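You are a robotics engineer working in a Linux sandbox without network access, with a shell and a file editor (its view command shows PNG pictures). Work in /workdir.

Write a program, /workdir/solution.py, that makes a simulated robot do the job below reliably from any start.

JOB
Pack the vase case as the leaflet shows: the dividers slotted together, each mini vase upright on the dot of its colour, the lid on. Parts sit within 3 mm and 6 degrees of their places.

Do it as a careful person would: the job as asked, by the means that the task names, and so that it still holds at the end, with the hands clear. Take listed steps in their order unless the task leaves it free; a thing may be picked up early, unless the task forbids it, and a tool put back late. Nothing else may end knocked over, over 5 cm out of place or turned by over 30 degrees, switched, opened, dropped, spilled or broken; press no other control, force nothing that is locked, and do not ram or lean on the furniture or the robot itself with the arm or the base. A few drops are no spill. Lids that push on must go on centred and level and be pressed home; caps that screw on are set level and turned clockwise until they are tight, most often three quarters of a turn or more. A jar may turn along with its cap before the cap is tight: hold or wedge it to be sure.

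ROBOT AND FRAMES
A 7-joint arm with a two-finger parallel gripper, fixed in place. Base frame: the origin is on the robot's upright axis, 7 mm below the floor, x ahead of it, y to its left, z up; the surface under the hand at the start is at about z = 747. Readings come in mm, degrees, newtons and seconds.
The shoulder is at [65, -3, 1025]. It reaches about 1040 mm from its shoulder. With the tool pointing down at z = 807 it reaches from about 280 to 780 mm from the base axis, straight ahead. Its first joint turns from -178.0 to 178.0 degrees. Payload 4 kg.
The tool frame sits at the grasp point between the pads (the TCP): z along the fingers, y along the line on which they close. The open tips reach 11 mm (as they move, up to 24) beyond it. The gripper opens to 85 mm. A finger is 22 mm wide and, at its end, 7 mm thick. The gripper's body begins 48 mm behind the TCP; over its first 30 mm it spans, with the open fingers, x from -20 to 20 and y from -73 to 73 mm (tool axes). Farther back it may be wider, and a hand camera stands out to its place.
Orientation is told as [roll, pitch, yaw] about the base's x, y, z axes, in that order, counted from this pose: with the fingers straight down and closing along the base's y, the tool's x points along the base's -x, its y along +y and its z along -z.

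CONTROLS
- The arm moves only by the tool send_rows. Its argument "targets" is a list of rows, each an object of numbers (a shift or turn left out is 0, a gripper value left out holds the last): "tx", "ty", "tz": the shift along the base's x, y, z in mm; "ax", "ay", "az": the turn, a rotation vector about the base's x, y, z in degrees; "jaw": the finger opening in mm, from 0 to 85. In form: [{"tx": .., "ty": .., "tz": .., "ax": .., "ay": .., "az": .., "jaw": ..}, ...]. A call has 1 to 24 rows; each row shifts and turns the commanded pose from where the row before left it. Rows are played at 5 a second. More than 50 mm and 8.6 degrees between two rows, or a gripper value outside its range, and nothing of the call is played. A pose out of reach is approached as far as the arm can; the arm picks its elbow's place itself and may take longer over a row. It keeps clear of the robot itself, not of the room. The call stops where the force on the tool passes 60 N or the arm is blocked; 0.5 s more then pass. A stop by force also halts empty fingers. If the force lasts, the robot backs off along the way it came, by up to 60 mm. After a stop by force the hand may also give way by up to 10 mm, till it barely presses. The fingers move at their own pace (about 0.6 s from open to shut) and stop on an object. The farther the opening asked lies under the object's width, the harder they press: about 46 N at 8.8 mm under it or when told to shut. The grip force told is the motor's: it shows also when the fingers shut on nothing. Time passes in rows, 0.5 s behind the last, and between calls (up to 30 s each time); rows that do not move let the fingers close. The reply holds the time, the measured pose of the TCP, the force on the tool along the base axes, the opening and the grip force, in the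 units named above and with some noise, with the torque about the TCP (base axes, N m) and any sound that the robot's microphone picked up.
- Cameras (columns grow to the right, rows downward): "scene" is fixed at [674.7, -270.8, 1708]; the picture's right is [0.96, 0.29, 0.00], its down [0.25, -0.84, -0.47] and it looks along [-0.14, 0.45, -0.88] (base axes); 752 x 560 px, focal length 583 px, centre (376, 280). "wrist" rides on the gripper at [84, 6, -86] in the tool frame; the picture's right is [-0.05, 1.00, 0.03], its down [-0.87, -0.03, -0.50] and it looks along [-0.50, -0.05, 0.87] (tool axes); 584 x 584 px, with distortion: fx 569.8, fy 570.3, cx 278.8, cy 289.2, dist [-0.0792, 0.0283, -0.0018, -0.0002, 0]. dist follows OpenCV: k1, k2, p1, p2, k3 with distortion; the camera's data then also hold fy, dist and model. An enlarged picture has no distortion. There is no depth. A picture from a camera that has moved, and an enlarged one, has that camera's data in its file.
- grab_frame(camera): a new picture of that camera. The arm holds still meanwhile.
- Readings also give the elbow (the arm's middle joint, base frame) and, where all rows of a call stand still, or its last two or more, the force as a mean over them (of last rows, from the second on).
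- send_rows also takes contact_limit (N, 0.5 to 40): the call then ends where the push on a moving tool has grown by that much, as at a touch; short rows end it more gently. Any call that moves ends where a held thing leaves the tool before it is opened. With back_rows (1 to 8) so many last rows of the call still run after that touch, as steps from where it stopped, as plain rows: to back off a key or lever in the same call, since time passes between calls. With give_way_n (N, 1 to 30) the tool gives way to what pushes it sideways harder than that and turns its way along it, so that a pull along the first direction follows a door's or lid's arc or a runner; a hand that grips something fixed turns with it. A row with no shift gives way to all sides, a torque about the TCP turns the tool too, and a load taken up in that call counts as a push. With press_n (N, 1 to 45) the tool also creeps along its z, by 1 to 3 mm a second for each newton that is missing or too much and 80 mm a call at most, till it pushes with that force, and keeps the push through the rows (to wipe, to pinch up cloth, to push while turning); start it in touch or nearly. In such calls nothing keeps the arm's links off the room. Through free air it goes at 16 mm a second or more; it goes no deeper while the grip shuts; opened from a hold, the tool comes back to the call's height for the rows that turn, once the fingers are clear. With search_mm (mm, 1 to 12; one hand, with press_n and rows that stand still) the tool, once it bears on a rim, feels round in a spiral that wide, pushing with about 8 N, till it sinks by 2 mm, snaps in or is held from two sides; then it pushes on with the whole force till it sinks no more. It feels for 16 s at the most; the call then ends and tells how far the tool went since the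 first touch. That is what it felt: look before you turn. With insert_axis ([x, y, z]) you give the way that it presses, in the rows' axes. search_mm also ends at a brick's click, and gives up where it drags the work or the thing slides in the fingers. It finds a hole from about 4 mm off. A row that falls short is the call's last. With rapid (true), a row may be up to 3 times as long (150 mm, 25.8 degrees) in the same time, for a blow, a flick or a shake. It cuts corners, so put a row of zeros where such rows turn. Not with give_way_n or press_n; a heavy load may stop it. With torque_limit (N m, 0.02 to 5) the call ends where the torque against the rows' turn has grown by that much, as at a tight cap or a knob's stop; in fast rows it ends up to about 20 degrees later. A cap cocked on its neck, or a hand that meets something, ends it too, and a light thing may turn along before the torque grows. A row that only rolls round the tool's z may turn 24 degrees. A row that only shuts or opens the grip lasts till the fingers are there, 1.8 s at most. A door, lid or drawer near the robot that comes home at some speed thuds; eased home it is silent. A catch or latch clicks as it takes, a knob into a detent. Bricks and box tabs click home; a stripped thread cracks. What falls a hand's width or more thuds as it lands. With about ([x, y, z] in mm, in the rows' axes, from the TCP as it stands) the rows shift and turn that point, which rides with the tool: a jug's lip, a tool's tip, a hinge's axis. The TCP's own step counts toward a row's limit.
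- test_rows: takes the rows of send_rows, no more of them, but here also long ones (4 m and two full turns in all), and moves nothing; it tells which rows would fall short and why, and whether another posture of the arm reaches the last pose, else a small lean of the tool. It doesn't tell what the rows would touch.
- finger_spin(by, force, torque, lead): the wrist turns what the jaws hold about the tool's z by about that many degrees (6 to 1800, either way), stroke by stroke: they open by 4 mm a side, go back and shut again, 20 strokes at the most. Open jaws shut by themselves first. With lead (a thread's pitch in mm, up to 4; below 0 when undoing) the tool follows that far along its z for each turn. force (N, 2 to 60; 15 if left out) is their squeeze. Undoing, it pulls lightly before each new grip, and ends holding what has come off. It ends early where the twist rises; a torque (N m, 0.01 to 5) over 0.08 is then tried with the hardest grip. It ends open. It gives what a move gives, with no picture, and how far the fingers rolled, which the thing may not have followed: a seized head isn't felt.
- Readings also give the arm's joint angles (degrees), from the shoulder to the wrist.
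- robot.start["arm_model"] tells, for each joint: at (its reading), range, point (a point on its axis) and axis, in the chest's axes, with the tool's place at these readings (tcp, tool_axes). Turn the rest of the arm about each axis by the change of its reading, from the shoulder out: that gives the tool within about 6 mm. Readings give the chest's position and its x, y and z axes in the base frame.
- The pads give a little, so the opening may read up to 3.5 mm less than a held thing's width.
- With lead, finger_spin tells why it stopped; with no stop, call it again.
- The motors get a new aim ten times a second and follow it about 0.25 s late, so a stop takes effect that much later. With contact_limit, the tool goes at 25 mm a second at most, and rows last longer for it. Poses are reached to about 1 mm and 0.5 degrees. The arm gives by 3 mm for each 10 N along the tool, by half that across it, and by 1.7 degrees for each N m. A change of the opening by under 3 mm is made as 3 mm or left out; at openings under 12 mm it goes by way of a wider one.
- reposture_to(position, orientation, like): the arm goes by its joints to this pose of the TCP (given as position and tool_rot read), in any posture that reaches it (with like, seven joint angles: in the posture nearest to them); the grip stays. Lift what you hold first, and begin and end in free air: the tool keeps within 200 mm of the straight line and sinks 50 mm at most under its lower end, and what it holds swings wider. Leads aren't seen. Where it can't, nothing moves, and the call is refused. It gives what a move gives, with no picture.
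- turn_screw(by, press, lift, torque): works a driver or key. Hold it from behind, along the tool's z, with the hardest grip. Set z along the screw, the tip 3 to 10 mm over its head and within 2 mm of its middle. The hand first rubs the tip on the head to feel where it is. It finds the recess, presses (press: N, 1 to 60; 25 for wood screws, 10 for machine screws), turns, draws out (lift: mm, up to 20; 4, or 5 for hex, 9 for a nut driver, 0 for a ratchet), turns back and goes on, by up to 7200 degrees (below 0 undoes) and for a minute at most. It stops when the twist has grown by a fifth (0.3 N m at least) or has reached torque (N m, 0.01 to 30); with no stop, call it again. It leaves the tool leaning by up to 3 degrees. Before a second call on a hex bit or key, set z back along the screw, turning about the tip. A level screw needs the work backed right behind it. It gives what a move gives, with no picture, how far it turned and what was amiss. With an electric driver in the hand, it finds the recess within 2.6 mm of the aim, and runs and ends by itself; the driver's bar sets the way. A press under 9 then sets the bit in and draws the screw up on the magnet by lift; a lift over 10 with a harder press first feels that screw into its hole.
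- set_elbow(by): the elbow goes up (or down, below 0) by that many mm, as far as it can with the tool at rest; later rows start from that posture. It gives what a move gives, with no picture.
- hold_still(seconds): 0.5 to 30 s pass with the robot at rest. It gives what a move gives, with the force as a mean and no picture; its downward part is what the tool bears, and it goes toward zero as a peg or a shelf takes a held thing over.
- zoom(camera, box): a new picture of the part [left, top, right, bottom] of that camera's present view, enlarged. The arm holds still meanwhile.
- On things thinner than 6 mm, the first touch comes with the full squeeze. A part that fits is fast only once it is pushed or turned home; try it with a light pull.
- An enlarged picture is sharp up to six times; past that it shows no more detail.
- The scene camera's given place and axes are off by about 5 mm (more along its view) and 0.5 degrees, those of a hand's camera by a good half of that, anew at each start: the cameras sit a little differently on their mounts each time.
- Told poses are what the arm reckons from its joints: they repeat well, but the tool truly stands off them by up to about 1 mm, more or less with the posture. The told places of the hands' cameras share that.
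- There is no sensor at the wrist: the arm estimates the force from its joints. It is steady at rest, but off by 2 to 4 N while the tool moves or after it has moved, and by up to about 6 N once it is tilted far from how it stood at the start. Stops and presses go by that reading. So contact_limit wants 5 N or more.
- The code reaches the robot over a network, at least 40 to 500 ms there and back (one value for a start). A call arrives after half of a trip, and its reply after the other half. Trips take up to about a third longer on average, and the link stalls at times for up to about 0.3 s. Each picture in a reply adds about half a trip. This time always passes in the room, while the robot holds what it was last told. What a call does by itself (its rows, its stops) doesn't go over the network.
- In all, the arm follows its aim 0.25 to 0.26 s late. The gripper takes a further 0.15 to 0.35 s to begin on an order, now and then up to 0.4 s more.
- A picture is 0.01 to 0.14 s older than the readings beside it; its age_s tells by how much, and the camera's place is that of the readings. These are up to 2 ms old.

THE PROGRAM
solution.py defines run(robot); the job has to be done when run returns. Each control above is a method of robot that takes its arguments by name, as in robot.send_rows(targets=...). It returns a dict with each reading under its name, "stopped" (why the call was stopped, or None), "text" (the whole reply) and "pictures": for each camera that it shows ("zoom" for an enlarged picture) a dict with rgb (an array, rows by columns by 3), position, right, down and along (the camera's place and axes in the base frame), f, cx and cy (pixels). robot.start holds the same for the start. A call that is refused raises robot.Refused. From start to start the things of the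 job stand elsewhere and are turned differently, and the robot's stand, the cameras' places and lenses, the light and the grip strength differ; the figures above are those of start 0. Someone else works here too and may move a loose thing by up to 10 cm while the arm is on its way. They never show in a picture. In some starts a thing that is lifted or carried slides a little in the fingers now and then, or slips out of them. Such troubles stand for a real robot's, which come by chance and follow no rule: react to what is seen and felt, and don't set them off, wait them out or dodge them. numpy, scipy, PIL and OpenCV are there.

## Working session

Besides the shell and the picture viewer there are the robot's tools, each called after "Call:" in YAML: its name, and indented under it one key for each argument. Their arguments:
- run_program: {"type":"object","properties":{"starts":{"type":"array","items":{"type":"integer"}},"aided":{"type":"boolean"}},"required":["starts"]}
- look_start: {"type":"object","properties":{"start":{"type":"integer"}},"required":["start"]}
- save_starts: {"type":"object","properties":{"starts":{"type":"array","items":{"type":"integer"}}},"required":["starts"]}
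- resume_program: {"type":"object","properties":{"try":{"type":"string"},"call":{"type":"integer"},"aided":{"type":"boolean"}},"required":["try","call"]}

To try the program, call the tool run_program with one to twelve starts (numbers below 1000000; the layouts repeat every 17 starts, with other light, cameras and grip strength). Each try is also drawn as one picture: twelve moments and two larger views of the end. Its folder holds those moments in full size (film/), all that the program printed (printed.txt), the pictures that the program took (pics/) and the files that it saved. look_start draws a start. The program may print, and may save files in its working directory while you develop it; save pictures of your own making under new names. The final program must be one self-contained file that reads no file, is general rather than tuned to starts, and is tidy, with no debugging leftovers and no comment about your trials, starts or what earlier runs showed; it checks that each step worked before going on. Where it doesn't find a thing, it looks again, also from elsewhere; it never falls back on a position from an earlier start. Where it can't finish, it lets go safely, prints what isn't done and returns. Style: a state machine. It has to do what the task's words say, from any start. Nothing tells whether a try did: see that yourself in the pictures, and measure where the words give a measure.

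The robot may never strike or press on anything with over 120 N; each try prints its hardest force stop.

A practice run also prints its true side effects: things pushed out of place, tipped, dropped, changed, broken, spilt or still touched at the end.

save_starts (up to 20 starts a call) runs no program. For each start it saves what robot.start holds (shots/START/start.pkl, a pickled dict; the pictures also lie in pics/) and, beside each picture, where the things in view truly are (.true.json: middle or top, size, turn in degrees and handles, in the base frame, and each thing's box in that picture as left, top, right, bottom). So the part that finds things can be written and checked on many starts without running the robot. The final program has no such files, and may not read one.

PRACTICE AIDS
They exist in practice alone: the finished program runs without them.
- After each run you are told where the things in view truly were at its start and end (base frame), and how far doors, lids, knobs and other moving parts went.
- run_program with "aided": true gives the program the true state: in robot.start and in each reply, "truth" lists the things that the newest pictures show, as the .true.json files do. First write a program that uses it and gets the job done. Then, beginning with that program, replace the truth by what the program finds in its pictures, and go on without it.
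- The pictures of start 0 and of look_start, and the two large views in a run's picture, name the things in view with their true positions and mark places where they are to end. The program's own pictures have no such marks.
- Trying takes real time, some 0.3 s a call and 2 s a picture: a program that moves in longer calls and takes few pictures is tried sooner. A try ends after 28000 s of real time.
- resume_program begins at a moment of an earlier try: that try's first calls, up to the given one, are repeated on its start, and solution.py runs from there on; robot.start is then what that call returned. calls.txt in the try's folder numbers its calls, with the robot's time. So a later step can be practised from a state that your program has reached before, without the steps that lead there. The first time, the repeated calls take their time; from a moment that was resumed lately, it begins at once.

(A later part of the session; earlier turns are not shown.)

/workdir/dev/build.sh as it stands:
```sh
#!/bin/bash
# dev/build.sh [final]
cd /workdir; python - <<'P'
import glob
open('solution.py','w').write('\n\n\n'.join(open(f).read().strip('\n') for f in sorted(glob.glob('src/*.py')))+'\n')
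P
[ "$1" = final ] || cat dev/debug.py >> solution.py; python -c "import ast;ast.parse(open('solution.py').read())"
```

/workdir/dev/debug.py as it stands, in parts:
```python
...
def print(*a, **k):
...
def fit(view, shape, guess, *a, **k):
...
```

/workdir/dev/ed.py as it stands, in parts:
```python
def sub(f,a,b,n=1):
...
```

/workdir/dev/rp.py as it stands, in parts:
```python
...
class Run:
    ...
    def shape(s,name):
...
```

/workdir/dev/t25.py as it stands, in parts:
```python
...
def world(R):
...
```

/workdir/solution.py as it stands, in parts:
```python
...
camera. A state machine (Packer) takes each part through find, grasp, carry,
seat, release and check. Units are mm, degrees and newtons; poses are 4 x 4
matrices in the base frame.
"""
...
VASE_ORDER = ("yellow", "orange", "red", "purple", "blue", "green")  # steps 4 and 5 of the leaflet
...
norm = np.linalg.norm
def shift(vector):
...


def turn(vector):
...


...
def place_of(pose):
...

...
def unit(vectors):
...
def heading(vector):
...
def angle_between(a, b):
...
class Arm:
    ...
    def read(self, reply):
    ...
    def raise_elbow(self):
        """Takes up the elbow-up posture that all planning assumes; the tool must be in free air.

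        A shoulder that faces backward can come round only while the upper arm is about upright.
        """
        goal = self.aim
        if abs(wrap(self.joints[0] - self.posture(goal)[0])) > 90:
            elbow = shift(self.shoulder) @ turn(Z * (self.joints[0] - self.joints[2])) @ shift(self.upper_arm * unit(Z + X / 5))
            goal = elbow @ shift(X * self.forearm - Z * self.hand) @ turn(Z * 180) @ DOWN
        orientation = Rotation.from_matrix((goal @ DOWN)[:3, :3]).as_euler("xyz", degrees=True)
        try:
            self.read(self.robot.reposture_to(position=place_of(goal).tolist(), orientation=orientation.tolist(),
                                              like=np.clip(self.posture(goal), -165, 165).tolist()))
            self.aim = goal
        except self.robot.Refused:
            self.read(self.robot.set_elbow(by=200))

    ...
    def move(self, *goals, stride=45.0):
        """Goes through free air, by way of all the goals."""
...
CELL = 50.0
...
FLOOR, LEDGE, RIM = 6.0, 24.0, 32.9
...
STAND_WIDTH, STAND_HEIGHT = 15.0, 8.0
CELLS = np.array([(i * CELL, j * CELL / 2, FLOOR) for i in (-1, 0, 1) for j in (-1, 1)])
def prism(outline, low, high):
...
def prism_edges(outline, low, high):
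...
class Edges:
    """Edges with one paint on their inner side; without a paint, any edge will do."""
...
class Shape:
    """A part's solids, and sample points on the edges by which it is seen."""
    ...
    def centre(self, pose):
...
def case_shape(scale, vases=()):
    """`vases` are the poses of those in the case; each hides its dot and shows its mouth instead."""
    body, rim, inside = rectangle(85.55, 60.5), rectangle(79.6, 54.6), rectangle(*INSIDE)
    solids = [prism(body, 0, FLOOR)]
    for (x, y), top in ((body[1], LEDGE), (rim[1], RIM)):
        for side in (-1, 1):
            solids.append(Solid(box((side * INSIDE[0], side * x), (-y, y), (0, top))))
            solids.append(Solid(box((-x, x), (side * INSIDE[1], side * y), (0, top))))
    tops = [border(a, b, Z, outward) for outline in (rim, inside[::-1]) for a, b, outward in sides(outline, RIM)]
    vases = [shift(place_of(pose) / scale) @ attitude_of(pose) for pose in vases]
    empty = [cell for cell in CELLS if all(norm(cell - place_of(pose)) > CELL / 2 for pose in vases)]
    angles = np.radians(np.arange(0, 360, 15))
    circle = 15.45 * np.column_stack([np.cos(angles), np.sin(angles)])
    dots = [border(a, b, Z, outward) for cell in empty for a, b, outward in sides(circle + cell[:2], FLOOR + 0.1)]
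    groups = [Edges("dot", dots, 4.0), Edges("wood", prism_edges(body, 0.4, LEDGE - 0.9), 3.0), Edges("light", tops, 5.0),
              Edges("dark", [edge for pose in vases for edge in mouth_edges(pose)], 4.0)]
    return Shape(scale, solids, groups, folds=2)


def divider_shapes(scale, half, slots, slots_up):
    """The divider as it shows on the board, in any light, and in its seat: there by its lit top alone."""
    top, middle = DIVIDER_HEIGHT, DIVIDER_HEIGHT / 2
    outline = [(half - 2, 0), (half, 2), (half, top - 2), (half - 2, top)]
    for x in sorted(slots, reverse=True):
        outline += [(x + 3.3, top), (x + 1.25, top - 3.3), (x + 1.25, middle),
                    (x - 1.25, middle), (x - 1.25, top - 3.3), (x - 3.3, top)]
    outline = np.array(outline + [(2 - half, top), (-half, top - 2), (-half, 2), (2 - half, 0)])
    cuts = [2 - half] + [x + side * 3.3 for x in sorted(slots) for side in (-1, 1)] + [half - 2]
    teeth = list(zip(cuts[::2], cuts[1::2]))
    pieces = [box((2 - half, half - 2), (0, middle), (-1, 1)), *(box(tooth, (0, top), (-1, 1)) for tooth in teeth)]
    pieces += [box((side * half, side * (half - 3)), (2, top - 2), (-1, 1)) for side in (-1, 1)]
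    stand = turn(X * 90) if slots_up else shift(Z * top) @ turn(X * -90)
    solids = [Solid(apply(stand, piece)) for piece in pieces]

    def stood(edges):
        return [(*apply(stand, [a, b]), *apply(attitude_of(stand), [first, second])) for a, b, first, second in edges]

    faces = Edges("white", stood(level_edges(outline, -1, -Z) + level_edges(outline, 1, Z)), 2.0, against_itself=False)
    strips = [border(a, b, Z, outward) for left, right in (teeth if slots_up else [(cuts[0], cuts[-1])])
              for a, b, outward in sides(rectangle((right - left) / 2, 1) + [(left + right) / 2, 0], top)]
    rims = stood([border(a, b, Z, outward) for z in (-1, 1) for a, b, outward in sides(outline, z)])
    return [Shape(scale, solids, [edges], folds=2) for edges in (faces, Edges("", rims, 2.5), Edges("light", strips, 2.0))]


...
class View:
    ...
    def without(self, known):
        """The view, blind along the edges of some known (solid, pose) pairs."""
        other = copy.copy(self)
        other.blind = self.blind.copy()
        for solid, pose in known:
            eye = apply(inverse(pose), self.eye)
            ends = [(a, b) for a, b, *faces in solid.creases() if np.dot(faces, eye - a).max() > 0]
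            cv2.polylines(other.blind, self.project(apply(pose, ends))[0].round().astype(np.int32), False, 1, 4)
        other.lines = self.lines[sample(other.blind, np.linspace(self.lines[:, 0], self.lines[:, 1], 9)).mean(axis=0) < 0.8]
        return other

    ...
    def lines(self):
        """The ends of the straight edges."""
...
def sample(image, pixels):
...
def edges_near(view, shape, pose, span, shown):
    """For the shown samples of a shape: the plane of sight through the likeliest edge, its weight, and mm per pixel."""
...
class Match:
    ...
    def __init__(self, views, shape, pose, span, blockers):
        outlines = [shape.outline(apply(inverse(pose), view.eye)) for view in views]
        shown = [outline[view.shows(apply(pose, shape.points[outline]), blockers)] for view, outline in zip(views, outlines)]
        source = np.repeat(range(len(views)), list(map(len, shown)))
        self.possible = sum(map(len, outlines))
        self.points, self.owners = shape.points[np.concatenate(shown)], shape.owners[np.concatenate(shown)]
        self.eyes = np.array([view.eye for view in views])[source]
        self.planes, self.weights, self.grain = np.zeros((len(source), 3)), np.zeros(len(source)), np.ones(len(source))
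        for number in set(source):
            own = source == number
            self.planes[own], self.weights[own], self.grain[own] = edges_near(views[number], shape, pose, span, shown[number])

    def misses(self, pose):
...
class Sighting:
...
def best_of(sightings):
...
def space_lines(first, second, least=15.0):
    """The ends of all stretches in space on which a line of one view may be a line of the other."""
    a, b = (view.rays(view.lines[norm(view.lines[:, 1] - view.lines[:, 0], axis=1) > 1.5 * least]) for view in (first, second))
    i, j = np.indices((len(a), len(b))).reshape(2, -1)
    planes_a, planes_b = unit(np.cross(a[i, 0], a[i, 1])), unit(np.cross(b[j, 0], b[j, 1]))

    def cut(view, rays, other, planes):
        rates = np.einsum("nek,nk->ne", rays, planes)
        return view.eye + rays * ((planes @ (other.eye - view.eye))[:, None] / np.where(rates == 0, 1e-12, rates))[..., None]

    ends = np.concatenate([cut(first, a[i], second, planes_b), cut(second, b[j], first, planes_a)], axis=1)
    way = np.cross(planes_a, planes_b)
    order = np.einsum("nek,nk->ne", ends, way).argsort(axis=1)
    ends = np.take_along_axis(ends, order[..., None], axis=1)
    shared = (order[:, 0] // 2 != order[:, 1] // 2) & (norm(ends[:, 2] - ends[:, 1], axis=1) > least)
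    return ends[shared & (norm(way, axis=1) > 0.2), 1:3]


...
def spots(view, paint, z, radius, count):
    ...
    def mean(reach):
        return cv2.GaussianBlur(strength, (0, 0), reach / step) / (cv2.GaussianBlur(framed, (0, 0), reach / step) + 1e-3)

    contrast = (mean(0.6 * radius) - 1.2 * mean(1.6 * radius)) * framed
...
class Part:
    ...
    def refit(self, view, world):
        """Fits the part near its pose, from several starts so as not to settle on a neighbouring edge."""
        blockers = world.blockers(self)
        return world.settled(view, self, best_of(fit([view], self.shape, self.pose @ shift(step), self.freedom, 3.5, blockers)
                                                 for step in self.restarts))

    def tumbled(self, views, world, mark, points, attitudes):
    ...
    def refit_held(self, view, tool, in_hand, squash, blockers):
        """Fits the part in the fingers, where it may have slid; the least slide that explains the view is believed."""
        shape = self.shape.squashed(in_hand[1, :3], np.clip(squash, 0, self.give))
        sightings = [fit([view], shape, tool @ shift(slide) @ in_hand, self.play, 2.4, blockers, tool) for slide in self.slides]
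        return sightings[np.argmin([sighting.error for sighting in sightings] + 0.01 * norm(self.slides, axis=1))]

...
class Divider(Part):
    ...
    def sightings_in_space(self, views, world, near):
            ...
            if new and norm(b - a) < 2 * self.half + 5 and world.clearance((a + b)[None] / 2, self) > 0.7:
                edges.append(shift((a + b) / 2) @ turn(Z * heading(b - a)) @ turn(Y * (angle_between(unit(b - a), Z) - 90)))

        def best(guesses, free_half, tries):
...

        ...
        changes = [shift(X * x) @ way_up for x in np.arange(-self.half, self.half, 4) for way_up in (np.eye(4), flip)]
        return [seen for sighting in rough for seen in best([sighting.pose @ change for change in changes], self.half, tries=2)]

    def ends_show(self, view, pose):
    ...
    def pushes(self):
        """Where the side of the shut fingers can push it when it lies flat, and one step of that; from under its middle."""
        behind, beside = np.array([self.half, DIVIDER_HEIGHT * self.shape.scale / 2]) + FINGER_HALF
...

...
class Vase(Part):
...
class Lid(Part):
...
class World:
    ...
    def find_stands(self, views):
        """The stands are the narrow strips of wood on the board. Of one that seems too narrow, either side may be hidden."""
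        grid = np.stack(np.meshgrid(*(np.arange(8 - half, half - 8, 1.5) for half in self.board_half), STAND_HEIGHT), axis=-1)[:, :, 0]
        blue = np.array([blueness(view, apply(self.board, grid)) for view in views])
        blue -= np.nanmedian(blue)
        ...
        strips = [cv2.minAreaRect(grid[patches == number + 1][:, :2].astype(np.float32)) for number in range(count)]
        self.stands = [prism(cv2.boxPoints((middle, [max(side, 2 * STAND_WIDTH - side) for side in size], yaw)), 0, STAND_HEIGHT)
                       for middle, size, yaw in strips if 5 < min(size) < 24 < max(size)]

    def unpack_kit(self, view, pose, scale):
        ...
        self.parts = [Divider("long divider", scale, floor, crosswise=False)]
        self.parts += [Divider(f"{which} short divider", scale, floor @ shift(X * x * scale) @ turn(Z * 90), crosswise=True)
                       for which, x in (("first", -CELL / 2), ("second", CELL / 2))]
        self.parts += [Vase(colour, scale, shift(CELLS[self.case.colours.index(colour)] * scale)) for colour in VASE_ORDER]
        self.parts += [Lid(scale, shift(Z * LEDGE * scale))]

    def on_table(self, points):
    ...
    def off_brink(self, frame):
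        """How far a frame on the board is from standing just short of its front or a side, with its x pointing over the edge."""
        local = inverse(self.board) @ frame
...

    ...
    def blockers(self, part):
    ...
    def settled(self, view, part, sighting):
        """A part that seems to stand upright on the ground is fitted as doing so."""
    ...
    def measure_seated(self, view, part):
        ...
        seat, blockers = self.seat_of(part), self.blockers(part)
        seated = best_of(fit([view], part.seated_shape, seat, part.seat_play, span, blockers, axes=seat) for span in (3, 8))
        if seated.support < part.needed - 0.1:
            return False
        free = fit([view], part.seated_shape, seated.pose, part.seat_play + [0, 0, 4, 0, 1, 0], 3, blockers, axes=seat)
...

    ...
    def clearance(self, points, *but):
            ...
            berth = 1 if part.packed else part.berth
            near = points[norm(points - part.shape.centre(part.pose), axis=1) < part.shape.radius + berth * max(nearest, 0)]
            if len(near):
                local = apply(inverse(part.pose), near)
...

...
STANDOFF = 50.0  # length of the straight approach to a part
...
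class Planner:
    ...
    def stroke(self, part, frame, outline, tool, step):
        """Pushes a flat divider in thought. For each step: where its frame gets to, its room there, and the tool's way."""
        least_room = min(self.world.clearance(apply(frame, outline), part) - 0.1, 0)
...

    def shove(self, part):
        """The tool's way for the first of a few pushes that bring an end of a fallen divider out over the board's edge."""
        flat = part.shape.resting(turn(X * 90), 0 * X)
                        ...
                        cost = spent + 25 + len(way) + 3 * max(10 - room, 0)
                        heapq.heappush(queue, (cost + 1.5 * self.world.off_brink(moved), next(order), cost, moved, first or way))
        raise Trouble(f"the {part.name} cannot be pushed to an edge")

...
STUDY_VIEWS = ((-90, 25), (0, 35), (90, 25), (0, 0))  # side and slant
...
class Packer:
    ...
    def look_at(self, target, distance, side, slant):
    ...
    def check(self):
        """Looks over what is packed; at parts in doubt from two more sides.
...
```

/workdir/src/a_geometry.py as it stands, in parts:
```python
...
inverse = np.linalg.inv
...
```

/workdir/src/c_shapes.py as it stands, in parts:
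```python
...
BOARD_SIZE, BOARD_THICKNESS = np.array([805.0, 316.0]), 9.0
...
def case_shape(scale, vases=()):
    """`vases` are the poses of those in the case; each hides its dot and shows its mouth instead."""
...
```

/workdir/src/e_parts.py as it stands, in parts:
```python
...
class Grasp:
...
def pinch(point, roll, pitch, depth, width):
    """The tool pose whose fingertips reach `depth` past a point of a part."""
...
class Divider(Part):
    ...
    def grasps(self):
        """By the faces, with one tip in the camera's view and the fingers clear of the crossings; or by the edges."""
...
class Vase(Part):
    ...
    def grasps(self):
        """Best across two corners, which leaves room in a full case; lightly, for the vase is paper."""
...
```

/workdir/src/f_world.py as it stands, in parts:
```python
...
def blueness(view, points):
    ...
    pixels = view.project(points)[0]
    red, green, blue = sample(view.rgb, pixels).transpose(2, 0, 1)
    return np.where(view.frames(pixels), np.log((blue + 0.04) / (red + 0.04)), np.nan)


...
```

```bash
cd /workdir; cat src/h_packer.py; cat dev/ed.py
```

```text
# ----------------------------------------------------------- state machine

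MAX_SETBACKS = 20  # for each part, and for the survey
MAX_JAMS = 3  # setbacks in one hold, after which the part is put down and taken anew
# Where the camera aims beside the case, and from what distance, side and slant.
CALIBRATION_VIEWS = (((0, 0, 0), 220, -110, 25), ((0, 0, 0), 300, -50, 40), ((90, 0, 0), 330, 0, 20),
                     ((-90, 0, 0), 330, 0, 20), ((0, 0, 0), 200, 0, 0), ((0, 90, 0), 330, 0, 20),
                     ((0, -90, 0), 330, 0, 20), ((0, 0, 0), 215, 50, 38), ((0, 0, 0), 220, 110, 20))
STUDY_VIEWS = ((-90, 25), (0, 35), (90, 25), (0, 0))  # side and slant


class State(Enum):
    SURVEY = auto()
    CALIBRATE = auto()
    CHOOSE = auto()
    FIND = auto()
    GRASP = auto()
    MAKE_ROOM = auto()
    PUSH = auto()
    CARRY = auto()
    SEAT = auto()
    RELEASE = auto()
    CHECK = auto()
    RECOVER = auto()
    GIVE_UP = auto()
    DONE = auto()


class Packer:
    """Each state is a method of its name that returns the next state, or raises Trouble."""

    def __init__(self, robot):
        self.robot = robot
        self.arm = Arm(robot)
        self.world = World(TABLE_HEIGHT + BOARD_THICKNESS)
        self.planner = Planner(self.arm, self.world)
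        self.mount = inverse(self.arm.pose) @ View(robot.start["pictures"]["wrist"]).told
        self.correction = np.eye(4)
        self.overview = []
        self.part, self.plan = None, None
        self.studied = False  # whether the part's pose is known from several sides
        self.in_hand = None  # the held part in the tool frame
        self.load_seen = False  # whether the last picture showed it there
        self.setbacks, self.jams = collections.Counter(), 0

    def run(self):
        state = State.SURVEY
        while state is not State.DONE:
            if self.setbacks[self.part] >= MAX_SETBACKS + 2 * MAX_JAMS * bool(self.world.held):
                state = State.GIVE_UP
            try:
                state = getattr(self, state.name.lower())()
            except (Trouble, self.robot.Refused) as trouble:
                print(f"{state.name}: {trouble}")
                self.setbacks[self.part] += 1
                state = State.RECOVER

    # Moving and looking

    def moving_points(self):
        """Points all over the hand and its load, in the tool frame."""
        load = [apply(self.in_hand, self.part.shape.skin)] if self.world.held else []
        return np.vstack([hand_points(round(self.arm.jaw)), *load])

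    def travel(self, goal):
        nearby = max(gap(self.arm.aim, goal)) < 12
        corners = [goal] if nearby else self.planner.route(goal, self.moving_points())
        self.arm.move(*corners, stride=25 if self.world.held else 45)

    def look(self):
        view = View(self.robot.grab_frame(camera="wrist")["pictures"]["wrist"], self.correction)
        self.arm.pose = view.told @ inverse(self.mount)
        view.hand = [(solid, self.arm.pose) for solid in hand_solids(self.arm.opening)[:6]]
        if self.world.held:
            self.watch_load(view)
        return view

    def look_at(self, target, distance, side, slant):
        self.travel(self.planner.viewpoint(self.mount, target, distance, side, slant))
        if not self.world.held and self.arm.jaw < WIDE_OPEN:
            self.arm.set_jaw(WIDE_OPEN)
        return self.look()

    def watch_load(self, view):
        """Measures how the part sits in the fingers."""
        part, tool = self.part, self.arm.pose
        squash = 1 - self.arm.opening / self.plan.grasp.width
        sighting = part.refit_held(view, tool, self.in_hand, squash, self.world.blockers(part))
        self.load_seen = sighting.support > part.needed - 0.15
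        if self.load_seen:
            self.in_hand = inverse(tool) @ sighting.pose
        part.pose = tool @ self.in_hand
        view.hand += [(solid, part.pose) for solid in part.shape.opaque]

    def holding(self):
        """Whether the part is felt between the pads. A vase is held so lightly that seeing it there counts too."""
        felt = self.arm.holds(self.plan.grasp.width)
        if felt or not isinstance(self.part, Vase):
            return felt
        self.look()
        return self.load_seen

    def stations(self):
        return [apply(self.world.board, X * share * self.world.board_half[0]) for share in (-0.8, 0, 0.8)]

    def sweep(self, side=0):
        """Overlapping views of the whole board and its surroundings."""
        return [self.look_at(station, 500, side, 10) for station in self.stations()]

    def search(self, part):
        """Looks for a part where it was, everywhere, and where something resembles it, from changing sides."""
        world = self.world
        leads = [] if part.pose is None else [part.pose]
        for side in (0, 70, -70):
            views = [self.look_at(world.below(place_of(lead)), 380, side, part.best_slant) for lead in leads]
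            views += self.sweep(side)
            for view in views:
                world.review(view, but=part)
            if world.discover(views, part) or any(world.follow(view, part) for view in views):
                return
            faint = [sighting for view in views for sighting in part.sightings(view, world) if sighting.shown > 0.6]
            leads += [best_of(faint).pose] if faint else []
        part.missing = True
        raise Trouble(f"the {part.name} is not to be seen")

    def take_stock(self, but=None):
        """Finds the board and all loose things in the overview; the dividers last, for the lid's edges resemble them."""
        self.world.find_board(self.overview)
        self.world.find_stands(self.overview)
        loose = [part for part in self.world.loose() if part is not but]
        for part in sorted(loose, key=lambda part: isinstance(part, Divider)):
            self.world.locate(self.overview, part)

    def inspect(self, part, around=0):
        """Takes a close look at a part, after searching for it if need be."""
        for change in (around, around + 60):
            if part.missing:
                self.search(part)
            target = part.shape.centre(part.pose)
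            side = part.best_side(heading(target - self.arm.shoulder)) + change
            view = self.look_at(target, 190 + 1.4 * part.shape.radius, side, part.best_slant)
            self.world.review(view, but=part)
            if self.world.locate([view], part):
                return view
            part.missing = True
        raise Trouble(f"the {part.name} is not clear to see")

    def study(self, part, places):
        """Looks at each place from all round, for a part that may have fallen. Returns whether it was found."""
        for place in places:
            near = self.world.below(place) + Z * 20
            views = [self.look_at(near, 230 + part.shape.radius + 60 * (len(places) > 1), *wish) for wish in STUDY_VIEWS]
            self.world.review(views[-1], but=part)
            self.world.find_stands(self.overview + views)
            if self.world.discover_in_space(views, part, near):
                return True
        return False

    # States

    def survey(self):
        """Finds the board, looking around for it if need be, and the case on the board."""
        self.arm.raise_elbow()
        views = []
        for bearing in (0, 35, 70, -35, -70, None):
            views.append(View(self.robot.grab_frame(camera="scene")["pictures"]["scene"]))
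            if self.world.find_board(views):
                break
            if bearing is None:
                raise Trouble("the board is not to be seen")
            views.append(self.look_at(apply(turn(Z * bearing), [600, 0, TABLE_HEIGHT]), 550, 0, 10))
        self.overview = self.sweep(side=30 * (self.setbacks[None] % 3))
        if not self.world.discover(self.overview, self.world.case):
            raise Trouble("the case is not to be seen")
        return State.CALIBRATE

    def calibrate(self):
        """Views the case from all round, to learn its size and height and how the camera sits."""
        world, shots = self.world, []
        for beside, *wish in CALIBRATION_VIEWS:
            view = self.look_at(place_of(world.case.pose) + beside, *wish)
            for rough in world.case.sightings(view, world)[:1]:
                sighting = fit([view], world.case.shape, rough.pose, UNSURE, 3)
                if sighting.support > world.case.needed:
                    shots.append((view, sighting))
        if len(shots) < 6:
            raise Trouble("the case is not clear to see")
        correction, pose, scale, error = calibrate(shots, world.case)
        if error > 0.8:
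            raise Trouble("the views of the case do not agree")
        self.correction = correction
        for view in [*self.overview, shots[0][0]]:
            view.pose = view.told @ correction
        world.unpack_kit(shots[0][0], pose, scale)
        self.take_stock()
        for part in world.parts[::-1]:
            if part.missing:
                self.search(part)
        return State.CHOOSE

    def choose(self):
        """The next part of the leaflet, unless a later one has fallen out of sight or lies in the case."""
        world, loose = self.world, self.world.loose()
        lost = [part for part in loose if part.fallen and part.missing]
        astray = [part for part in loose if world.over_case(part) and not world.nearly_seated(part)]
        self.part = next(iter(lost + astray[::-1] + loose), None)
        return State.FIND if self.part else State.DONE

    def find(self):
        """Looks at the part; after a setback from all round, and after repeated ones at everything."""
        world, part, setbacks = self.world, self.part, self.setbacks[self.part]
        places = [part.shape.centre(part.pose)] if world.over_case(part) or setbacks and part.pose is not None else []
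        if setbacks % 3 == 2:
            self.inspect(world.case)
            self.overview = self.sweep()
            self.take_stock(but=part)
            places += self.stations()
        self.studied = self.study(part, places) or world.nearly_seated(part)
        if not self.studied:
            self.inspect(part)
        self.arm.raise_elbow()
        return State.GRASP

    def grasp(self):
        arm, world, part = self.arm, self.world, self.part
        self.plan = self.planner.choose(part)
        if not self.plan:
            if isinstance(part, Divider):
                return State.MAKE_ROOM if world.over_case(part) and world.packed_vases() else State.PUSH
            raise Trouble(f"the hand has no room to take the {part.name}")
        grasp, planned = self.plan.grasp, part.pose
        part.distrust(grasp, 10 + 5 * self.setbacks[part])
        arm.jaw = grasp.opened
        self.travel(grasp.at(planned) @ shift(-Z * STANDOFF))
        if self.studied:
            world.review(self.look())
        else:
            part.missing = not world.confirm(self.look(), part)
        if part.missing or max(gap(part.pose, planned)) > 8:
            raise Trouble(f"the {part.name} is no longer where it was")
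        tool = grasp.at(part.pose)
        arm.move(tool @ shift(-Z * (STANDOFF - 5)))
        if arm.feel(tool, stride=3) and gap(arm.pose, tool)[0] > 2:
            part.distrust(grasp, 100)
            raise Trouble(f"the fingers met something on their way to the {part.name}")
        if grasp.shut is GENTLY:
            arm.close_lightly(grasp.width, part.squeeze)
        else:
            arm.set_jaw(grasp.shut)
        if not arm.holds(grasp.width):
            part.distrust(grasp, 30)
            raise Trouble(f"the fingers missed the {part.name}")
        world.held, self.in_hand, self.jams = part, inverse(grasp.tool), 0
        if world.nearly_seated(part) and not part.fallen:
            return State.SEAT
        part.fallen = part.in_the_way = False
        arm.move(*self.planner.lift_off(self.moving_points()), stride=8)
        if not self.holding():
            part.squeeze = min(part.squeeze + 0.7, 3)
            raise Trouble(f"the {part.name} did not come along")
        return State.CARRY

    def make_room(self):
        """A divider that was knocked askew is out of reach between the vases, so the last of them comes out again."""
        vase = self.world.packed_vases()[-1]
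        vase.packed, vase.in_the_way = False, True
        return State.CHOOSE

    def push(self):
        """A fallen divider cannot be pinched off the board, so it is pushed to the board's edge."""
        arm, part = self.arm, self.part
        way = self.planner.shove(part)
        arm.jaw = 0
        self.travel(shift(Z * STANDOFF) @ way[0])
        arm.feel(shift(Z * 5) @ way[0], stride=3)
        arm.feel(shift(-Z * 3) @ way[0], stride=1)
        ground = arm.pose[2, 3] - way[0][2, 3]
        if abs(ground) > 2.2:
            raise Trouble(f"the fingers did not come down on the board beside the {part.name}")
        for height in ground + np.arange(-1, 1.5, 0.25):  # till the tips are just free, or they would drag the board
            arm.play([shift(Z * height) @ way[0]])
            if arm.pose[2, 3] > way[0][2, 3] + ground + 0.25:
                break
        arm.play([shift(Z * height) @ tool for tool in way], contact_limit=8)
        part.pose = shift(-Z * ground) @ arm.pose @ inverse(way[1]) @ part.pose
        arm.move(shift(unit(place_of(way[-2]) - place_of(way[-1])) * 3) @ arm.aim, shift(Z * STANDOFF) @ arm.aim, stride=8)
        self.setbacks[part] += 1
        return State.FIND

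    def goal(self):
        """The tool pose that puts the held part where it is to go."""
        return self.plan.goal @ inverse(self.in_hand)

    def height(self):
        """How far the held part is above its goal."""
        return (self.arm.pose @ self.in_hand)[2, 3] - self.plan.goal[2, 3]

    def sight_goal(self, view):
        """Finds what the held part is to rest on. Returns how far aside and askew the part is."""
        bearer = self.plan.bearer
        if bearer and not self.world.confirm(view, bearer):
            bearer.missing = True
            raise Trouble(f"the {bearer.name} is no longer where it was")
        offset = place_of(self.part.pose) - place_of(self.plan.goal)
        return norm(offset[:2]), gap(self.part.pose, self.plan.goal)[1]

    def gauge_divider(self):
        """Holds the divider's tip in front of a dot, where it shows clearly, to see whether it has slid."""
        case, part = self.world.case, self.part
        for _ in range(3):
            tool = shift(Z * part.hover) @ self.goal()
            eye, tip = place_of(tool @ self.mount @ self.correction), apply(tool, part.tip(self.in_hand))
            dots = apply(case.pose, CELLS * case.shape.scale)
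            ways = dots - (eye + (tip - eye) * (dots[0, 2] - eye[2]) / (tip[2] - eye[2]))
            nearest, before = norm(ways, axis=1).argmin(), case.pose
            self.travel(shift(ways[nearest]) @ tool)
            view = self.look()
            self.sight_goal(view)
            if max(gap(case.pose, before)) < 3:
                slide = part.slide(view, self.arm.pose, self.in_hand, case.colours[nearest])
                self.in_hand = shift(X * slide) @ self.in_hand
                if abs(slide) < 4:
                    return
        raise Trouble(f"the {part.name} does not keep still in the fingers")

    def carry(self):
        """Brings the part over its goal, and looks until part and case are in line."""
        part, bearer = self.part, self.plan.bearer
        if bearer and bearer.missing:
            self.inspect(bearer)
            self.replan()
        for _ in range(5):
            if not self.workable():
                self.replan()
            if isinstance(part, Divider) and self.plan.final:
                self.gauge_divider()
            self.travel(shift(Z * part.hover) @ self.goal())
            if not self.holding():
                raise Trouble(f"the {part.name} is no longer in the fingers")
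            if max(self.sight_goal(self.look())) < 3 and self.workable():
                return State.SEAT
        raise Trouble(f"the {part.name} does not come to rest over its place")

    def workable(self):
        """Whether the goal is still worth trying, and the hand has room there the way the part now sits in it."""
        if self.plan.final and self.jams >= MAX_JAMS:
            return False
        return self.planner.strain(self.goal(), self.plan.grasp.width, self.part, least_room=-1) < math.inf

    def replan(self):
        grasp = replace(self.plan.grasp, tool=inverse(self.in_hand))
        plan = self.planner.deliver(self.part, [(0, grasp)], direct=self.plan.final and self.jams < MAX_JAMS)
        if not plan:
            raise Trouble(f"the hand has no room to put down the {self.part.name}")
        self.plan = plan

    def seat(self):
        """Lowers the part. Where it lands on an edge, it is rubbed till it drops in."""
        arm, part = self.arm, self.part
        for _ in range(3):
            arm.move(shift(Z * min(self.height() + 2, part.hover - 4)) @ self.goal(), stride=2)
            self.lower()
            if self.height() > part.entered:
                self.rub(1 + 0.3 * min(self.setbacks[part], 6))
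                self.lower()
            if not self.plan.final:
                return State.RELEASE
            view = self.look()
            if self.height() > part.entered:
                raise Trouble(f"the {part.name} does not go down")
            if self.lines_up(view):
                if part.press:
                    arm.feel(shift(-Z * 8) @ arm.aim, limit=part.press, stride=0.7)
                return State.RELEASE
        raise Trouble(f"the {part.name} does not line up with its place")

    def lower(self):
        """Goes down to the goal; into a seat a little farther, till the arm gives under the part."""
        arm = self.arm
        for depth in self.part.depths if self.plan.final else (0,):
            if arm.feel(shift(-Z * depth) @ self.goal(), stride=1.5) or arm.pose[2, 3] > arm.aim[2, 3] + 0.7:
                return

    def lines_up(self, view):
        """Whether the lowered part is in line with its seat. A lid that has gone down cannot be otherwise."""
        if isinstance(self.part, Lid):
            return True
        if isinstance(self.part, Vase):
            self.stand_load(view)
        aside, askew = self.sight_goal(view)
        return aside < self.part.tolerance and askew < 3.5

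    def stand_load(self, view):
        """One view is vague about the held part's distance and lean, but now it is known to stand on its seat."""
        part = self.part
        centre = part.shape.centre(part.pose)
        ray = centre - view.eye
        upright = turn(swing(part.pose[:3, 2], Z) * (lean_of(part.pose) < 3))
        part.pose = shift(centre - ray * self.height() / ray[2]) @ upright @ shift(-centre) @ part.pose
        self.in_hand = inverse(self.arm.pose) @ part.pose

    def rub(self, width):
        touching = shift(Z * (self.height() - 1.2)) @ self.plan.goal
        self.arm.play([touching @ displacement(width * step) @ inverse(self.in_hand) for step in self.part.rubbing()])

    def release(self):
        arm, part = self.arm, self.part
        part.pose, part.packed, self.world.held = arm.pose @ self.in_hand, self.plan.final, None
        self.setbacks[part] += not self.plan.final
        arm.play([shift(Z * (arm.pose[2, 3] - arm.aim[2, 3] - 0.3)) @ arm.aim])
        arm.set_jaw(self.plan.grasp.loose)
        arm.move(arm.aim @ shift(-Z * STANDOFF), stride=8)
        return State.CHECK

    def check(self):
        """Looks over what is packed; at parts in doubt from two more sides.

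        The part just put in must sit with some margin, and one that fell in is always taken anew.
        A divider that gave trouble must pass from two sides, for its height does not show edge on.
        """
        world, part = self.world, self.part
        doubtful = [other for other in ([part] if isinstance(part, Lid) else world.parts) if other.packed]
        shares = {part: 0 if part.fallen else min(0.75 + 0.07 * self.setbacks[part], 1)}
        measured = collections.Counter()
        passed = collections.Counter({part: -(isinstance(part, Divider) and self.setbacks[part] > 0)})
        for around in (0, 70, -70):
            if doubtful:
                view = self.inspect(world.case, around)
                seen = [other for other in doubtful if world.measure_seated(view, other)]
                measured.update(seen)
                passed.update(other for other in seen if world.seated(other, shares.get(other, 1)))
                doubtful = [other for other in doubtful if passed[other] < 1]
        wrong = [other for other in doubtful if measured[other] > 1 or isinstance(other, type(part))]
        for other in wrong:
            other.packed, other.missing = False, not measured[other]
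        world.case.fill(world.packed_vases())
        if wrong:
            raise Trouble(f"the {wrong[0].name} does not sit right")
        return State.CHOOSE

    def recover(self):
        """Backs off, with the part if it is still in the fingers."""
        arm, world, part = self.arm, self.world, self.part
        arm.set_jaw(arm.jaw)
        if world.held and not self.holding():
            part.pose, part.missing, world.held = arm.pose @ self.in_hand, True, None
            part.packed, part.fallen = world.over_case(part), True
        if self.plan and not world.held:
            arm.set_jaw(max(arm.jaw, self.plan.grasp.loose))
        if not world.held and self.planner.room(arm.aim, arm.jaw) > 80:
            arm.raise_elbow()
        arm.back_off(Z if world.held else -arm.aim[:3, 2])
        if world.held:
            self.jams += 1
            return State.CARRY
        if part and part.packed:
            return State.CHECK
        return State.CHOOSE if world.parts else State.SURVEY

    def give_up(self):
        """Sets down what is in the fingers, takes the hand away, and tells what is not done."""
        arm = self.arm
        with contextlib.suppress(Trouble, self.robot.Refused):
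            if self.world.held:
                arm.feel(shift(Z * (self.world.level - arm.aim[2, 3])) @ arm.aim, stride=2)
                self.plan.final = False
                self.release()
            arm.move(arm.drawn_in(shift(Z * 80) @ arm.aim), stride=15)
        print("Not done:", ", ".join(part.name for part in self.world.loose()) or "the survey or the last check")
        return State.DONE


def run(robot):
    Packer(robot).run()
def sub(f,a,b,n=1):
    import glob; f=glob.glob(f'/workdir/src/{f}_*.py')[0] if len(f)==1 else f
    s=open(f).read(); assert a in s,(f,a); open(f,'w').write(s.replace(a,b,n))
def cut(f,a,b,new):
    import glob; f=glob.glob(f'/workdir/src/{f}_*.py')[0] if len(f)==1 else f
    s=open(f).read(); i=s.index(a); j=s.index(b,i+1) if b else len(s); open(f,'w').write(s[:i]+new+s[j:])
```

```bash
cd /workdir/dev; cat > /tmp/wrap.py <<'EOF'
from ed import *
sub('b','''            elbow = shift(self.shoulder) @ turn(Z * (self.joints[0] - self.joints[2])) @ shift(self.upper_arm * unit(Z + X / 5))
''','''            shoulder = shift(self.shoulder) @ turn(Z * (self.joints[0] - self.joints[2]))
            elbow = shoulder @ shift(self.upper_arm * unit(Z + X / 5))
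''')
sub('c','''Edges("wood", prism_edges(body, 0.4, LEDGE - 0.9), 3.0), Edges("light", tops, 5.0),
              Edges("dark",''','''Edges("wood", prism_edges(body, 0.4, LEDGE - 0.9), 3.0),
              Edges("light", tops, 5.0), Edges("dark",''')
sub('c','''    return [Shape(scale, solids, [edges], folds=2) for edges in (faces, Edges("", rims, 2.5), Edges("light", strips, 2.0))]
''','''    looks = faces, Edges("", rims, 2.5), Edges("light", strips, 2.0)
    return [Shape(scale, solids, [edges], folds=2) for edges in looks]
''')
sub('d','''        other.lines = self.lines[sample(other.blind, np.linspace(self.lines[:, 0], self.lines[:, 1], 9)).mean(axis=0) < 0.8]
''','''        covered = sample(other.blind, np.linspace(self.lines[:, 0], self.lines[:, 1], 9)).mean(axis=0)
        other.lines = self.lines[covered < 0.8]
''')
sub('d','''blockers)] for view, outline in zip(views, outlines)]''','''blockers)]
                 for view, outline in zip(views, outlines)]''')
sub('d','''            own = source == number
            self.planes[own], self.weights[own], self.grain[own] = edges_near(views[number], shape, pose, span, shown[number])
''','''            own, found = source == number, edges_near(views[number], shape, pose, span, shown[number])
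            self.planes[own], self.weights[own], self.grain[own] = found
''')
sub('d','''> 1.5 * least]) for view in (first, second))''','''> 1.5 * least])
            for view in (first, second))''')
sub('d','''        return view.eye + rays * ((planes @ (other.eye - view.eye))[:, None] / np.where(rates == 0, 1e-12, rates))[..., None]
''','''        depths = (planes @ (other.eye - view.eye))[:, None] / np.where(rates == 0, 1e-12, rates)
        return view.eye + rays * depths[..., None]
''')
sub('d','''        return cv2.GaussianBlur(strength, (0, 0), reach / step) / (cv2.GaussianBlur(framed, (0, 0), reach / step) + 1e-3)
''','''        total, cover = (cv2.GaussianBlur(image, (0, 0), reach / step) for image in (strength, framed))
        return total / (cover + 1e-3)
''')
sub('e','''        blockers = world.blockers(self)
        return world.settled(view, self, best_of(fit([view], self.shape, self.pose @ shift(step), self.freedom, 3.5, blockers)
                                                 for step in self.restarts))
''','''        blockers, guesses = world.blockers(self), [self.pose @ shift(step) for step in self.restarts]
        sightings = [fit([view], self.shape, guess, self.freedom, 3.5, blockers) for guess in guesses]
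        return world.settled(view, self, best_of(sightings))
''')
sub('e','''        sightings = [fit([view], shape, tool @ shift(slide) @ in_hand, self.play, 2.4, blockers, tool) for slide in self.slides]
''','''        guesses = [tool @ shift(slide) @ in_hand for slide in self.slides]
        sightings = [fit([view], shape, guess, self.play, 2.4, blockers, tool) for guess in guesses]
''')
sub('e','''                edges.append(shift((a + b) / 2) @ turn(Z * heading(b - a)) @ turn(Y * (angle_between(unit(b - a), Z) - 90)))
''','''                dip = angle_between(unit(b - a), Z) - 90
                edges.append(shift((a + b) / 2) @ turn(Z * heading(b - a)) @ turn(Y * dip))
''')
sub('e','''        return [seen for sighting in rough for seen in best(''','''        return [seen for sighting in rough
                for seen in best(''')
sub('e','''"""Where the side of the shut fingers can push it when it lies flat, and one step of that; from under its middle."""''',
 '''"""Where the shut fingers can push it when it lies flat, and one step of that; from under its middle."""''')
sub('f','''"""The stands are the narrow strips of wood on the board. Of one that seems too narrow, either side may be hidden."""
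        grid = np.stack(np.meshgrid(*(np.arange(8 - half, half - 8, 1.5) for half in self.board_half), STAND_HEIGHT), axis=-1)[:, :, 0]
''','''"""The stands are strips of wood on the board. Of one that seems too narrow, either side may be hidden."""
        axes = [np.arange(8 - half, half - 8, 1.5) for half in self.board_half]
        grid = np.stack(np.meshgrid(*axes, STAND_HEIGHT), axis=-1)[:, :, 0]
''')
sub('f','''        self.stands = [prism(cv2.boxPoints((middle, [max(side, 2 * STAND_WIDTH - side) for side in size], yaw)), 0, STAND_HEIGHT)
                       for middle, size, yaw in strips if 5 < min(size) < 24 < max(size)]
''','''        outlines = [cv2.boxPoints((middle, [max(side, 2 * STAND_WIDTH - side) for side in size], yaw))
                    for middle, size, yaw in strips if 5 < min(size) < 24 < max(size)]
        self.stands = [prism(outline, 0, STAND_HEIGHT) for outline in outlines]
''')
sub('f','''        self.parts += [Divider(f"{which} short divider", scale, floor @ shift(X * x * scale) @ turn(Z * 90), crosswise=True)
                       for which, x in (("first", -CELL / 2), ("second", CELL / 2))]
        self.parts += [Vase(colour, scale, shift(CELLS[self.case.colours.index(colour)] * scale)) for colour in VASE_ORDER]
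        self.parts += [Lid(scale, shift(Z * LEDGE * scale))]
''','''        for which, x in (("first", -CELL / 2), ("second", CELL / 2)):
            seat = floor @ shift(X * x * scale) @ turn(Z * 90)
            self.parts.append(Divider(f"{which} short divider", scale, seat, crosswise=True))
        for colour in VASE_ORDER:
            self.parts.append(Vase(colour, scale, shift(CELLS[self.case.colours.index(colour)] * scale)))
        self.parts.append(Lid(scale, shift(Z * LEDGE * scale)))
''')
sub('f','''"""How far a frame on the board is from standing just short of its front or a side, with its x pointing over the edge."""''',
 '''"""How far a frame is from standing just short of the board's front or side, with its x across the edge."""''')
sub('f','''        seated = best_of(fit([view], part.seated_shape, seat, part.seat_play, span, blockers, axes=seat) for span in (3, 8))
''','''        seated = best_of(fit([view], part.seated_shape, seat, part.seat_play, span, blockers, axes=seat)
                         for span in (3, 8))
''')
sub('f','''            near = points[norm(points - part.shape.centre(part.pose), axis=1) < part.shape.radius + berth * max(nearest, 0)]
''','''            reach = part.shape.radius + berth * max(nearest, 0)
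            near = points[norm(points - part.shape.centre(part.pose), axis=1) < reach]
''')
sub('g','''"""Pushes a flat divider in thought. For each step: where its frame gets to, its room there, and the tool's way."""''',
 '''"""Pushes a flat divider in thought. For each step: its frame, its room there, and the tool's way."""''')
sub('g','''"""The tool's way for the first of a few pushes that bring an end of a fallen divider out over the board's edge."""''',
 '''"""The tool's way for the first of a few pushes that bring a fallen divider's end over the board's edge."""''')
sub('g','''                        heapq.heappush(queue, (cost + 1.5 * self.world.off_brink(moved), next(order), cost, moved, first or way))
''','''                        outlook = cost + 1.5 * self.world.off_brink(moved)
                        heapq.heappush(queue, (outlook, next(order), cost, moved, first or way))
''')
sub('h','''"""Finds the board and all loose things in the overview; the dividers last, for the lid's edges resemble them."""''',
 '''"""Finds board and loose things in the overview; the dividers last, for the lid's edges resemble them."""''')
sub('h','''            views = [self.look_at(near, 230 + part.shape.radius + 60 * (len(places) > 1), *wish) for wish in STUDY_VIEWS]
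''','''            views = [self.look_at(near, distance, *wish) for wish in STUDY_VIEWS]
''')
sub('h','''        for place in places:
            near = self''','''        distance = 230 + part.shape.radius + 60 * (len(places) > 1)
        for place in places:
            near = self''')
sub('h','''        arm.move(shift(unit(place_of(way[-2]) - place_of(way[-1])) * 3) @ arm.aim, shift(Z * STANDOFF) @ arm.aim, stride=8)
''','''        back = unit(place_of(way[-2]) - place_of(way[-1]))
        arm.move(shift(3 * back) @ arm.aim, shift(Z * STANDOFF) @ arm.aim, stride=8)
''')
sub('a','''seat, release and check. Units are mm, degrees and newtons; poses are 4 x 4
matrices in the base frame.''','''seat, release and check; a step that fails leads by way of recover back to the
search for the part. Units are mm, degrees and newtons; poses are 4 x 4 matrices
in the base frame.''')
EOF
PYTHONPATH=. python /tmp/wrap.py; cd ..; awk 'length>120{print substr(FILENAME,5,1)":"FNR": "$0}' src/*.py; dev/build.sh final
python - <<'P'
import ast,re,collections
s=open('solution.py').read(); t=ast.parse(s)
words=collections.Counter(re.findall(r'\w+',s))
names=set()
for n in ast.walk(t):
    if isinstance(n,(ast.FunctionDef,ast.ClassDef)): names.add(n.name)
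    if isinstance(n,ast.Name) and isinstance(n.ctx,ast.Store): names.add(n.id)
    if isinstance(n,ast.Attribute) and isinstance(n.ctx,ast.Store): names.add(n.attr)
    if isinstance(n,ast.alias): names.add(n.asname or n.name)
loads=collections.Counter()
for n in ast.walk(t):
    if isinstance(n,ast.Name) and isinstance(n.ctx,ast.Load): loads[n.id]+=1
    if isinstance(n,ast.Attribute) and isinstance(n.ctx,ast.Load): loads[n.attr]+=1
print([n for n in names if not loads[n]])
for f in ast.walk(t):
    if isinstance(f,ast.FunctionDef):
        st={n.id for n in ast.walk(f) if isinstance(n,ast.Name) and isinstance(n.ctx,ast.Store)}|{a.arg for a in f.args.args}
        ld={n.id for n in ast.walk(f) if isinstance(n,ast.Name) and isinstance(n.ctx,ast.Load)}
        if st-ld-{'_','self'}: print(f.name,st-ld-{'_','self'})
P
cat dev/debug.py | head -70; cat dev/summ.py | head -30
```

```text
e:137:         self.shape = self.seated_shape = case_shape(self.shape.scale, [inverse(self.pose) @ vase.pose for vase in vases])
e:226:                 grasps.append(Grasp(twin @ pinch((-x, 0, top), 0, pitch, 15, 2), 2, max(13, 1.5 * abs(bank)), 0, cost, bank))
f:288:         slope = [(side * 900, y + back, z) for side in (-1, 1) for back, z in ((5, -9), (200, 265), (400, 265), (400, -9))]
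['make_room', 'find', 'check', 'survey', 'carry', '_', 'give_up', 'green', 'recover']
blueness {'green'}


# ================= dev only =================
import pickle, time, traceback, sys, io
np.set_printoptions(suppress=True, precision=2, linewidth=200)
LOG = open("log.txt", "w")
def log(*a):
    print(*a, file=LOG); LOG.flush()
_print = print
def print(*a, **k):
    if "file" in k or not str(a[0]).split(":")[0].isupper(): _print(*[str(x)[:400] for x in a], **k)
class Spy:
    def __init__(s, robot):
        s.robot, s.start, s.Refused, s.calls, s.truth, s.npic = robot, robot.start, robot.Refused, [], None, 0
    def __getattr__(s, name):
        def call(**k):
            try: r = getattr(s.robot, name)(**k)
            except s.Refused as e:
                s.calls.append((name, k, str(e))); log("   REFUSED", name, e); raise
            if r.get("pictures"): s.npic += 1; s.truth = r.get("truth")
            q = dict(r); q["pictures"] = {c: {a: b for a, b in p.items() if a != "rgb"} for c, p in (r.get("pictures") or {}).items()}
            s.calls.append((name, k, q))
            if name in ("grab_frame", "zoom"): log(f"   #{len(s.calls)} pic {s.npic}")
            else: log(f"   #{len(s.calls)} {name} n={len(k.get('targets', []))} lim={k.get('contact_limit')} t={r.get('t')} p={r.get('position')} r={r.get('tool_rot')} F={r.get('contact_force')} w={r.get('gripper_width')} {r.get('finger_force')}N", r["stopped"] or "", r.get("heard") or "")
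            return r
        return call
def truth_of(spy, part):
    T = collections.defaultdict(list)
    for t in spy.truth or []: T[t["name"]].append(t)
    key = {"case": "vase case", "lid": "lid"}.get(part.name, " ".join(part.name.split()[-2:-1]))
    ts = [t for k, tt in T.items() for t in tt if key in k and "board" not in k and (part.name != "case" or k == "vase case")]
    return min(ts, key=lambda t: norm(part.shape.centre(part.pose) - t["centre"])) if ts and part.pose is not None else None
def versus(spy, part):
    t = truth_of(spy, part)
    if not t: return ""
    n = 360 / len(part.shape.symmetries)
    return f"ERR {part.shape.centre(part.pose) - t['centre']} yaw {(heading(part.pose[:, 0]) - t['yaw'] + n / 2) % n - n / 2:.1f} lean {lean_of(part.pose):.1f}/{t['tilt']}"
_fit, _cal, FITS, LAST = fit, calibrate, [], [0, 0]
def fit(view, shape, guess, *a, **k):
    s = _fit(view, shape, guess, *a, **k); who = sys._getframe(1).f_code.co_name
    LAST[0] = max(LAST[0], s.support)
    if who not in ("<genexpr>", "recognise", "<listcomp>", "measure_seated", "settled"):
        d = inverse(guess) @ s.pose
        W = PACKER.world; name = next((p.name for p in W.parts if p.shape is shape), "case" if shape is W.case.shape else "?")
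        FITS.append(dict(n=len(PACKER.robot.calls), who=who, name=name, guess=guess, pose=s.pose, sup=s.support, shown=s.shown))
        log(f"      fit {who} {shape.groups[0].paint} sup {s.support:.2f} shown {s.shown:.2f} n {len(s.match.points)} d {place_of(d)} {turn_of(d)}")
    return s
def calibrate(*a):
    r = _cal(*a); log("CAL", place_of(r[0]), turn_of(r[0]), place_of(r[1]), round(lean_of(r[1]), 2), r[2:]); return r
def run(robot):
    spy = Spy(robot); P = Packer(spy); t0 = time.process_time(); globals()["PACKER"] = P
    def wrapstate(name):
        f = getattr(P, name)
        def g():
            log(f"{name.upper()} {P.part.name if P.part else ''} cpu {time.process_time() - t0:.0f}")
            try: return f()
            except Trouble as e:
                log(f"  TROUBLE #{len(spy.calls)} {name}:", str(e)[:90]); raise
            finally:
                if name in ("find", "carry", "check") and P.part.pose is not None: log("  =", P.part.name, place_of(P.part.pose), versus(spy, P.part))
                if name in ("calibrate", "carry", "check") and P.world.case.pose is not None: log("  = case", place_of(P.world.case.pose), versus(spy, P.world.case))
                if name == "grasp" and P.plan and P.plan is not LAST[1]: LAST[1] = P.plan; log("  plan", place_of(P.plan.grasp.tool), f"pitch {angle_between(P.plan.grasp.tool[:3, 2], -Z):.0f}", f"w {P.plan.grasp.width:.1f} bank {P.plan.grasp.bank}", P.plan.final, place_of(P.plan.goal))
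                if name == "seat": d = inverse(P.plan.goal) @ P.arm.pose @ P.in_hand; log("  seated", place_of(d), turn_of(d))
        setattr(P, name, g)
    wl, sr = P.watch_load, P.world.measure_seated
    def watch_load(view):
        before = P.in_hand; wl(view); part = P.part; t = truth_of(spy, part); tool = P.arm.pose
        m = Match(view, part.shape, part.pose, 1, []) if 0 else None
        nominal = part.shape.centre(inverse(P.plan.grasp.tool)); d = P.in_hand @ P.plan.grasp.tool
        FITS.append(dict(n=len(spy.calls), who="load", name=part.name, guess=tool @ before, pose=part.pose, sup=LAST[0], shown=0))
"""summ.py run-number: verdict from the last truth (aided) + troubles"""
import sys,glob,re,pickle,numpy as np,itertools
for d in sorted(glob.glob(f'/workdir/runs/{sys.argv[1]}_start*'),key=lambda d:int(d.split('start')[-1])):
    log=open(d+'/log.txt').read(); tr=re.findall(r'TROUBLE (#\d+) (\w+): (.*)',log)
    def short(m): return re.sub(r'the arm did not arrive: (stopped in row \d+: )?','',m).replace('the ','').replace(' vase','').replace(' divider','')[:44]
    out=[f"{g[0][0]} {k[0]}:{k[1]}"+(f" x{len(g)}" if len(g)>1 else '') for k,g in ((k,list(g)) for k,g in itertools.groupby(tr,key=lambda t:(t[1],short(t[2]))))]
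    sl=[]
    for m in re.finditer(r'#(\d+) pic \d+\n\s+load (\w+) est \[(.*?)\] \[(.*?)\] sup (\S+)(?: true \[(.*?)\] (\d+) /(\S+))?',log):
        e=np.array(m[3].split(),float); t=np.array(m[6].split(),float) if m[6] else e
        if np.abs(t).max()>2.5 or np.abs(t-e).max()>2.2 or (m[7] and abs(float(m[7])-float(m[8]))>2.5): sl.append(f"#{m[1]} {m[2]} e{e.round().astype(int)} t{t.round().astype(int)} {m[7] or ''}/{m[8] or ''}")
    print(d.split('/')[-1],'lid' if 'CHOOSE lid' in log else 'NOT DONE','CRASH' if 'Traceback' in log else '','heard:'+','.join(re.findall(r"N .*\['(\w+)",log)) if "['" in log else '','; '.join(out[:7]))
    if sl: print('      slides:','; '.join(sl[:4]),len(sl))
```

```bash
cd /workdir/dev; cat > /tmp/wrap2.py <<'EOF'
from ed import *
sub('e','''        self.shape = self.seated_shape = case_shape(self.shape.scale, [inverse(self.pose) @ vase.pose for vase in vases])
''','''        poses = [inverse(self.pose) @ vase.pose for vase in vases]
        self.shape = self.seated_shape = case_shape(self.shape.scale, poses)
''')
sub('e','''                grasps.append(Grasp(twin @ pinch((-x, 0, top), 0, pitch, 15, 2), 2, max(13, 1.5 * abs(bank)), 0, cost, bank))
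''','''                tool = twin @ pinch((-x, 0, top), 0, pitch, 15, 2)
                grasps.append(Grasp(tool, 2, max(13, 1.5 * abs(bank)), 0, cost, bank))
''')
sub('f','''        slope = [(side * 900, y + back, z) for side in (-1, 1) for back, z in ((5, -9), (200, 265), (400, 265), (400, -9))]
''','''        profile = ((5, -BOARD_THICKNESS), (200, 265), (400, 265), (400, -BOARD_THICKNESS))
        slope = [(side * 900, y + back, z) for side in (-1, 1) for back, z in profile]
''')
sub('f','red, green, blue = sample','red, _, blue = sample')
EOF
PYTHONPATH=. python /tmp/wrap2.py; cd ..; awk 'length>120{print substr(FILENAME,5,1)":"FNR": "$0}' src/*.py; dev/build.sh; rm -rf /tmp/src_bak9; cp -r src /tmp/src_bak9; tail -25 dev/debug.py | cut -c1-260
```

```text
        LAST[0] = 0; r = sr(view, part); FITS.append(dict(n=len(spy.calls), who="sits", name=part.name, guess=part.pose, pose=part.pose, sup=LAST[0], shown=r))
        d = inverse(part.shape.twin_near(P.world.seat_of(part), part.pose)) @ part.pose; log("      sits", part.name.split()[0], r and ('ok' if P.world.seated(part) else 'OFF'), f"{LAST[0]:.2f}", place_of(d).round(1), turn_of(d).round(1)); return r
    P.watch_load = lambda view: (LAST.__setitem__(0, 0), watch_load(view)); P.world.measure_seated = sits_right
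    for cls in (Part,):
        def refit(part, view, world, fo=cls.__dict__["refit"]):
            g = part.pose; s = fo(part, view, world); d = inverse(g) @ s.pose; who = sys._getframe(1).f_code.co_name
            if who == "refit": return s
            FITS.append(dict(n=len(spy.calls), who="follow", name=part.name, guess=g, pose=s.pose, sup=s.support, shown=s.shown))
            if who != "review" or s.support < part.needed: log(f"      {who} {part.name.split()[0]} sup {s.support:.2f} shown {s.shown:.2f} d {place_of(d).round(1)} {turn_of(d).round(1)}")
            return s
        cls.refit = refit
    dis = P.world.discover_in_space
    def discover_in_space(views, part, near):
        LAST[0] = 0; r = dis(views, part, near); log("      study", part.name, r, f"{LAST[0]:.2f}"); return r
    P.world.discover_in_space = discover_in_space
    def slide(part, *a, f=Divider.slide):
        r = f(part, *a); log(f"      gauge {r:.1f} {a[-1]}"); return r
    Divider.slide = slide
    for st in State:
        if st is not State.DONE: wrapstate(st.name.lower())
    try: P.run()
    except Exception: log(traceback.format_exc()); print(traceback.format_exc()[-400:])
    finally:
        st = dict(robot.start); st["pictures"] = {c: {a: b for a, b in p.items() if a != "rgb"} for c, p in st["pictures"].items()}
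        pickle.dump((st, spy.calls), open("calls.pkl", "wb")); pickle.dump(FITS, open("fits.pkl", "wb"))
```

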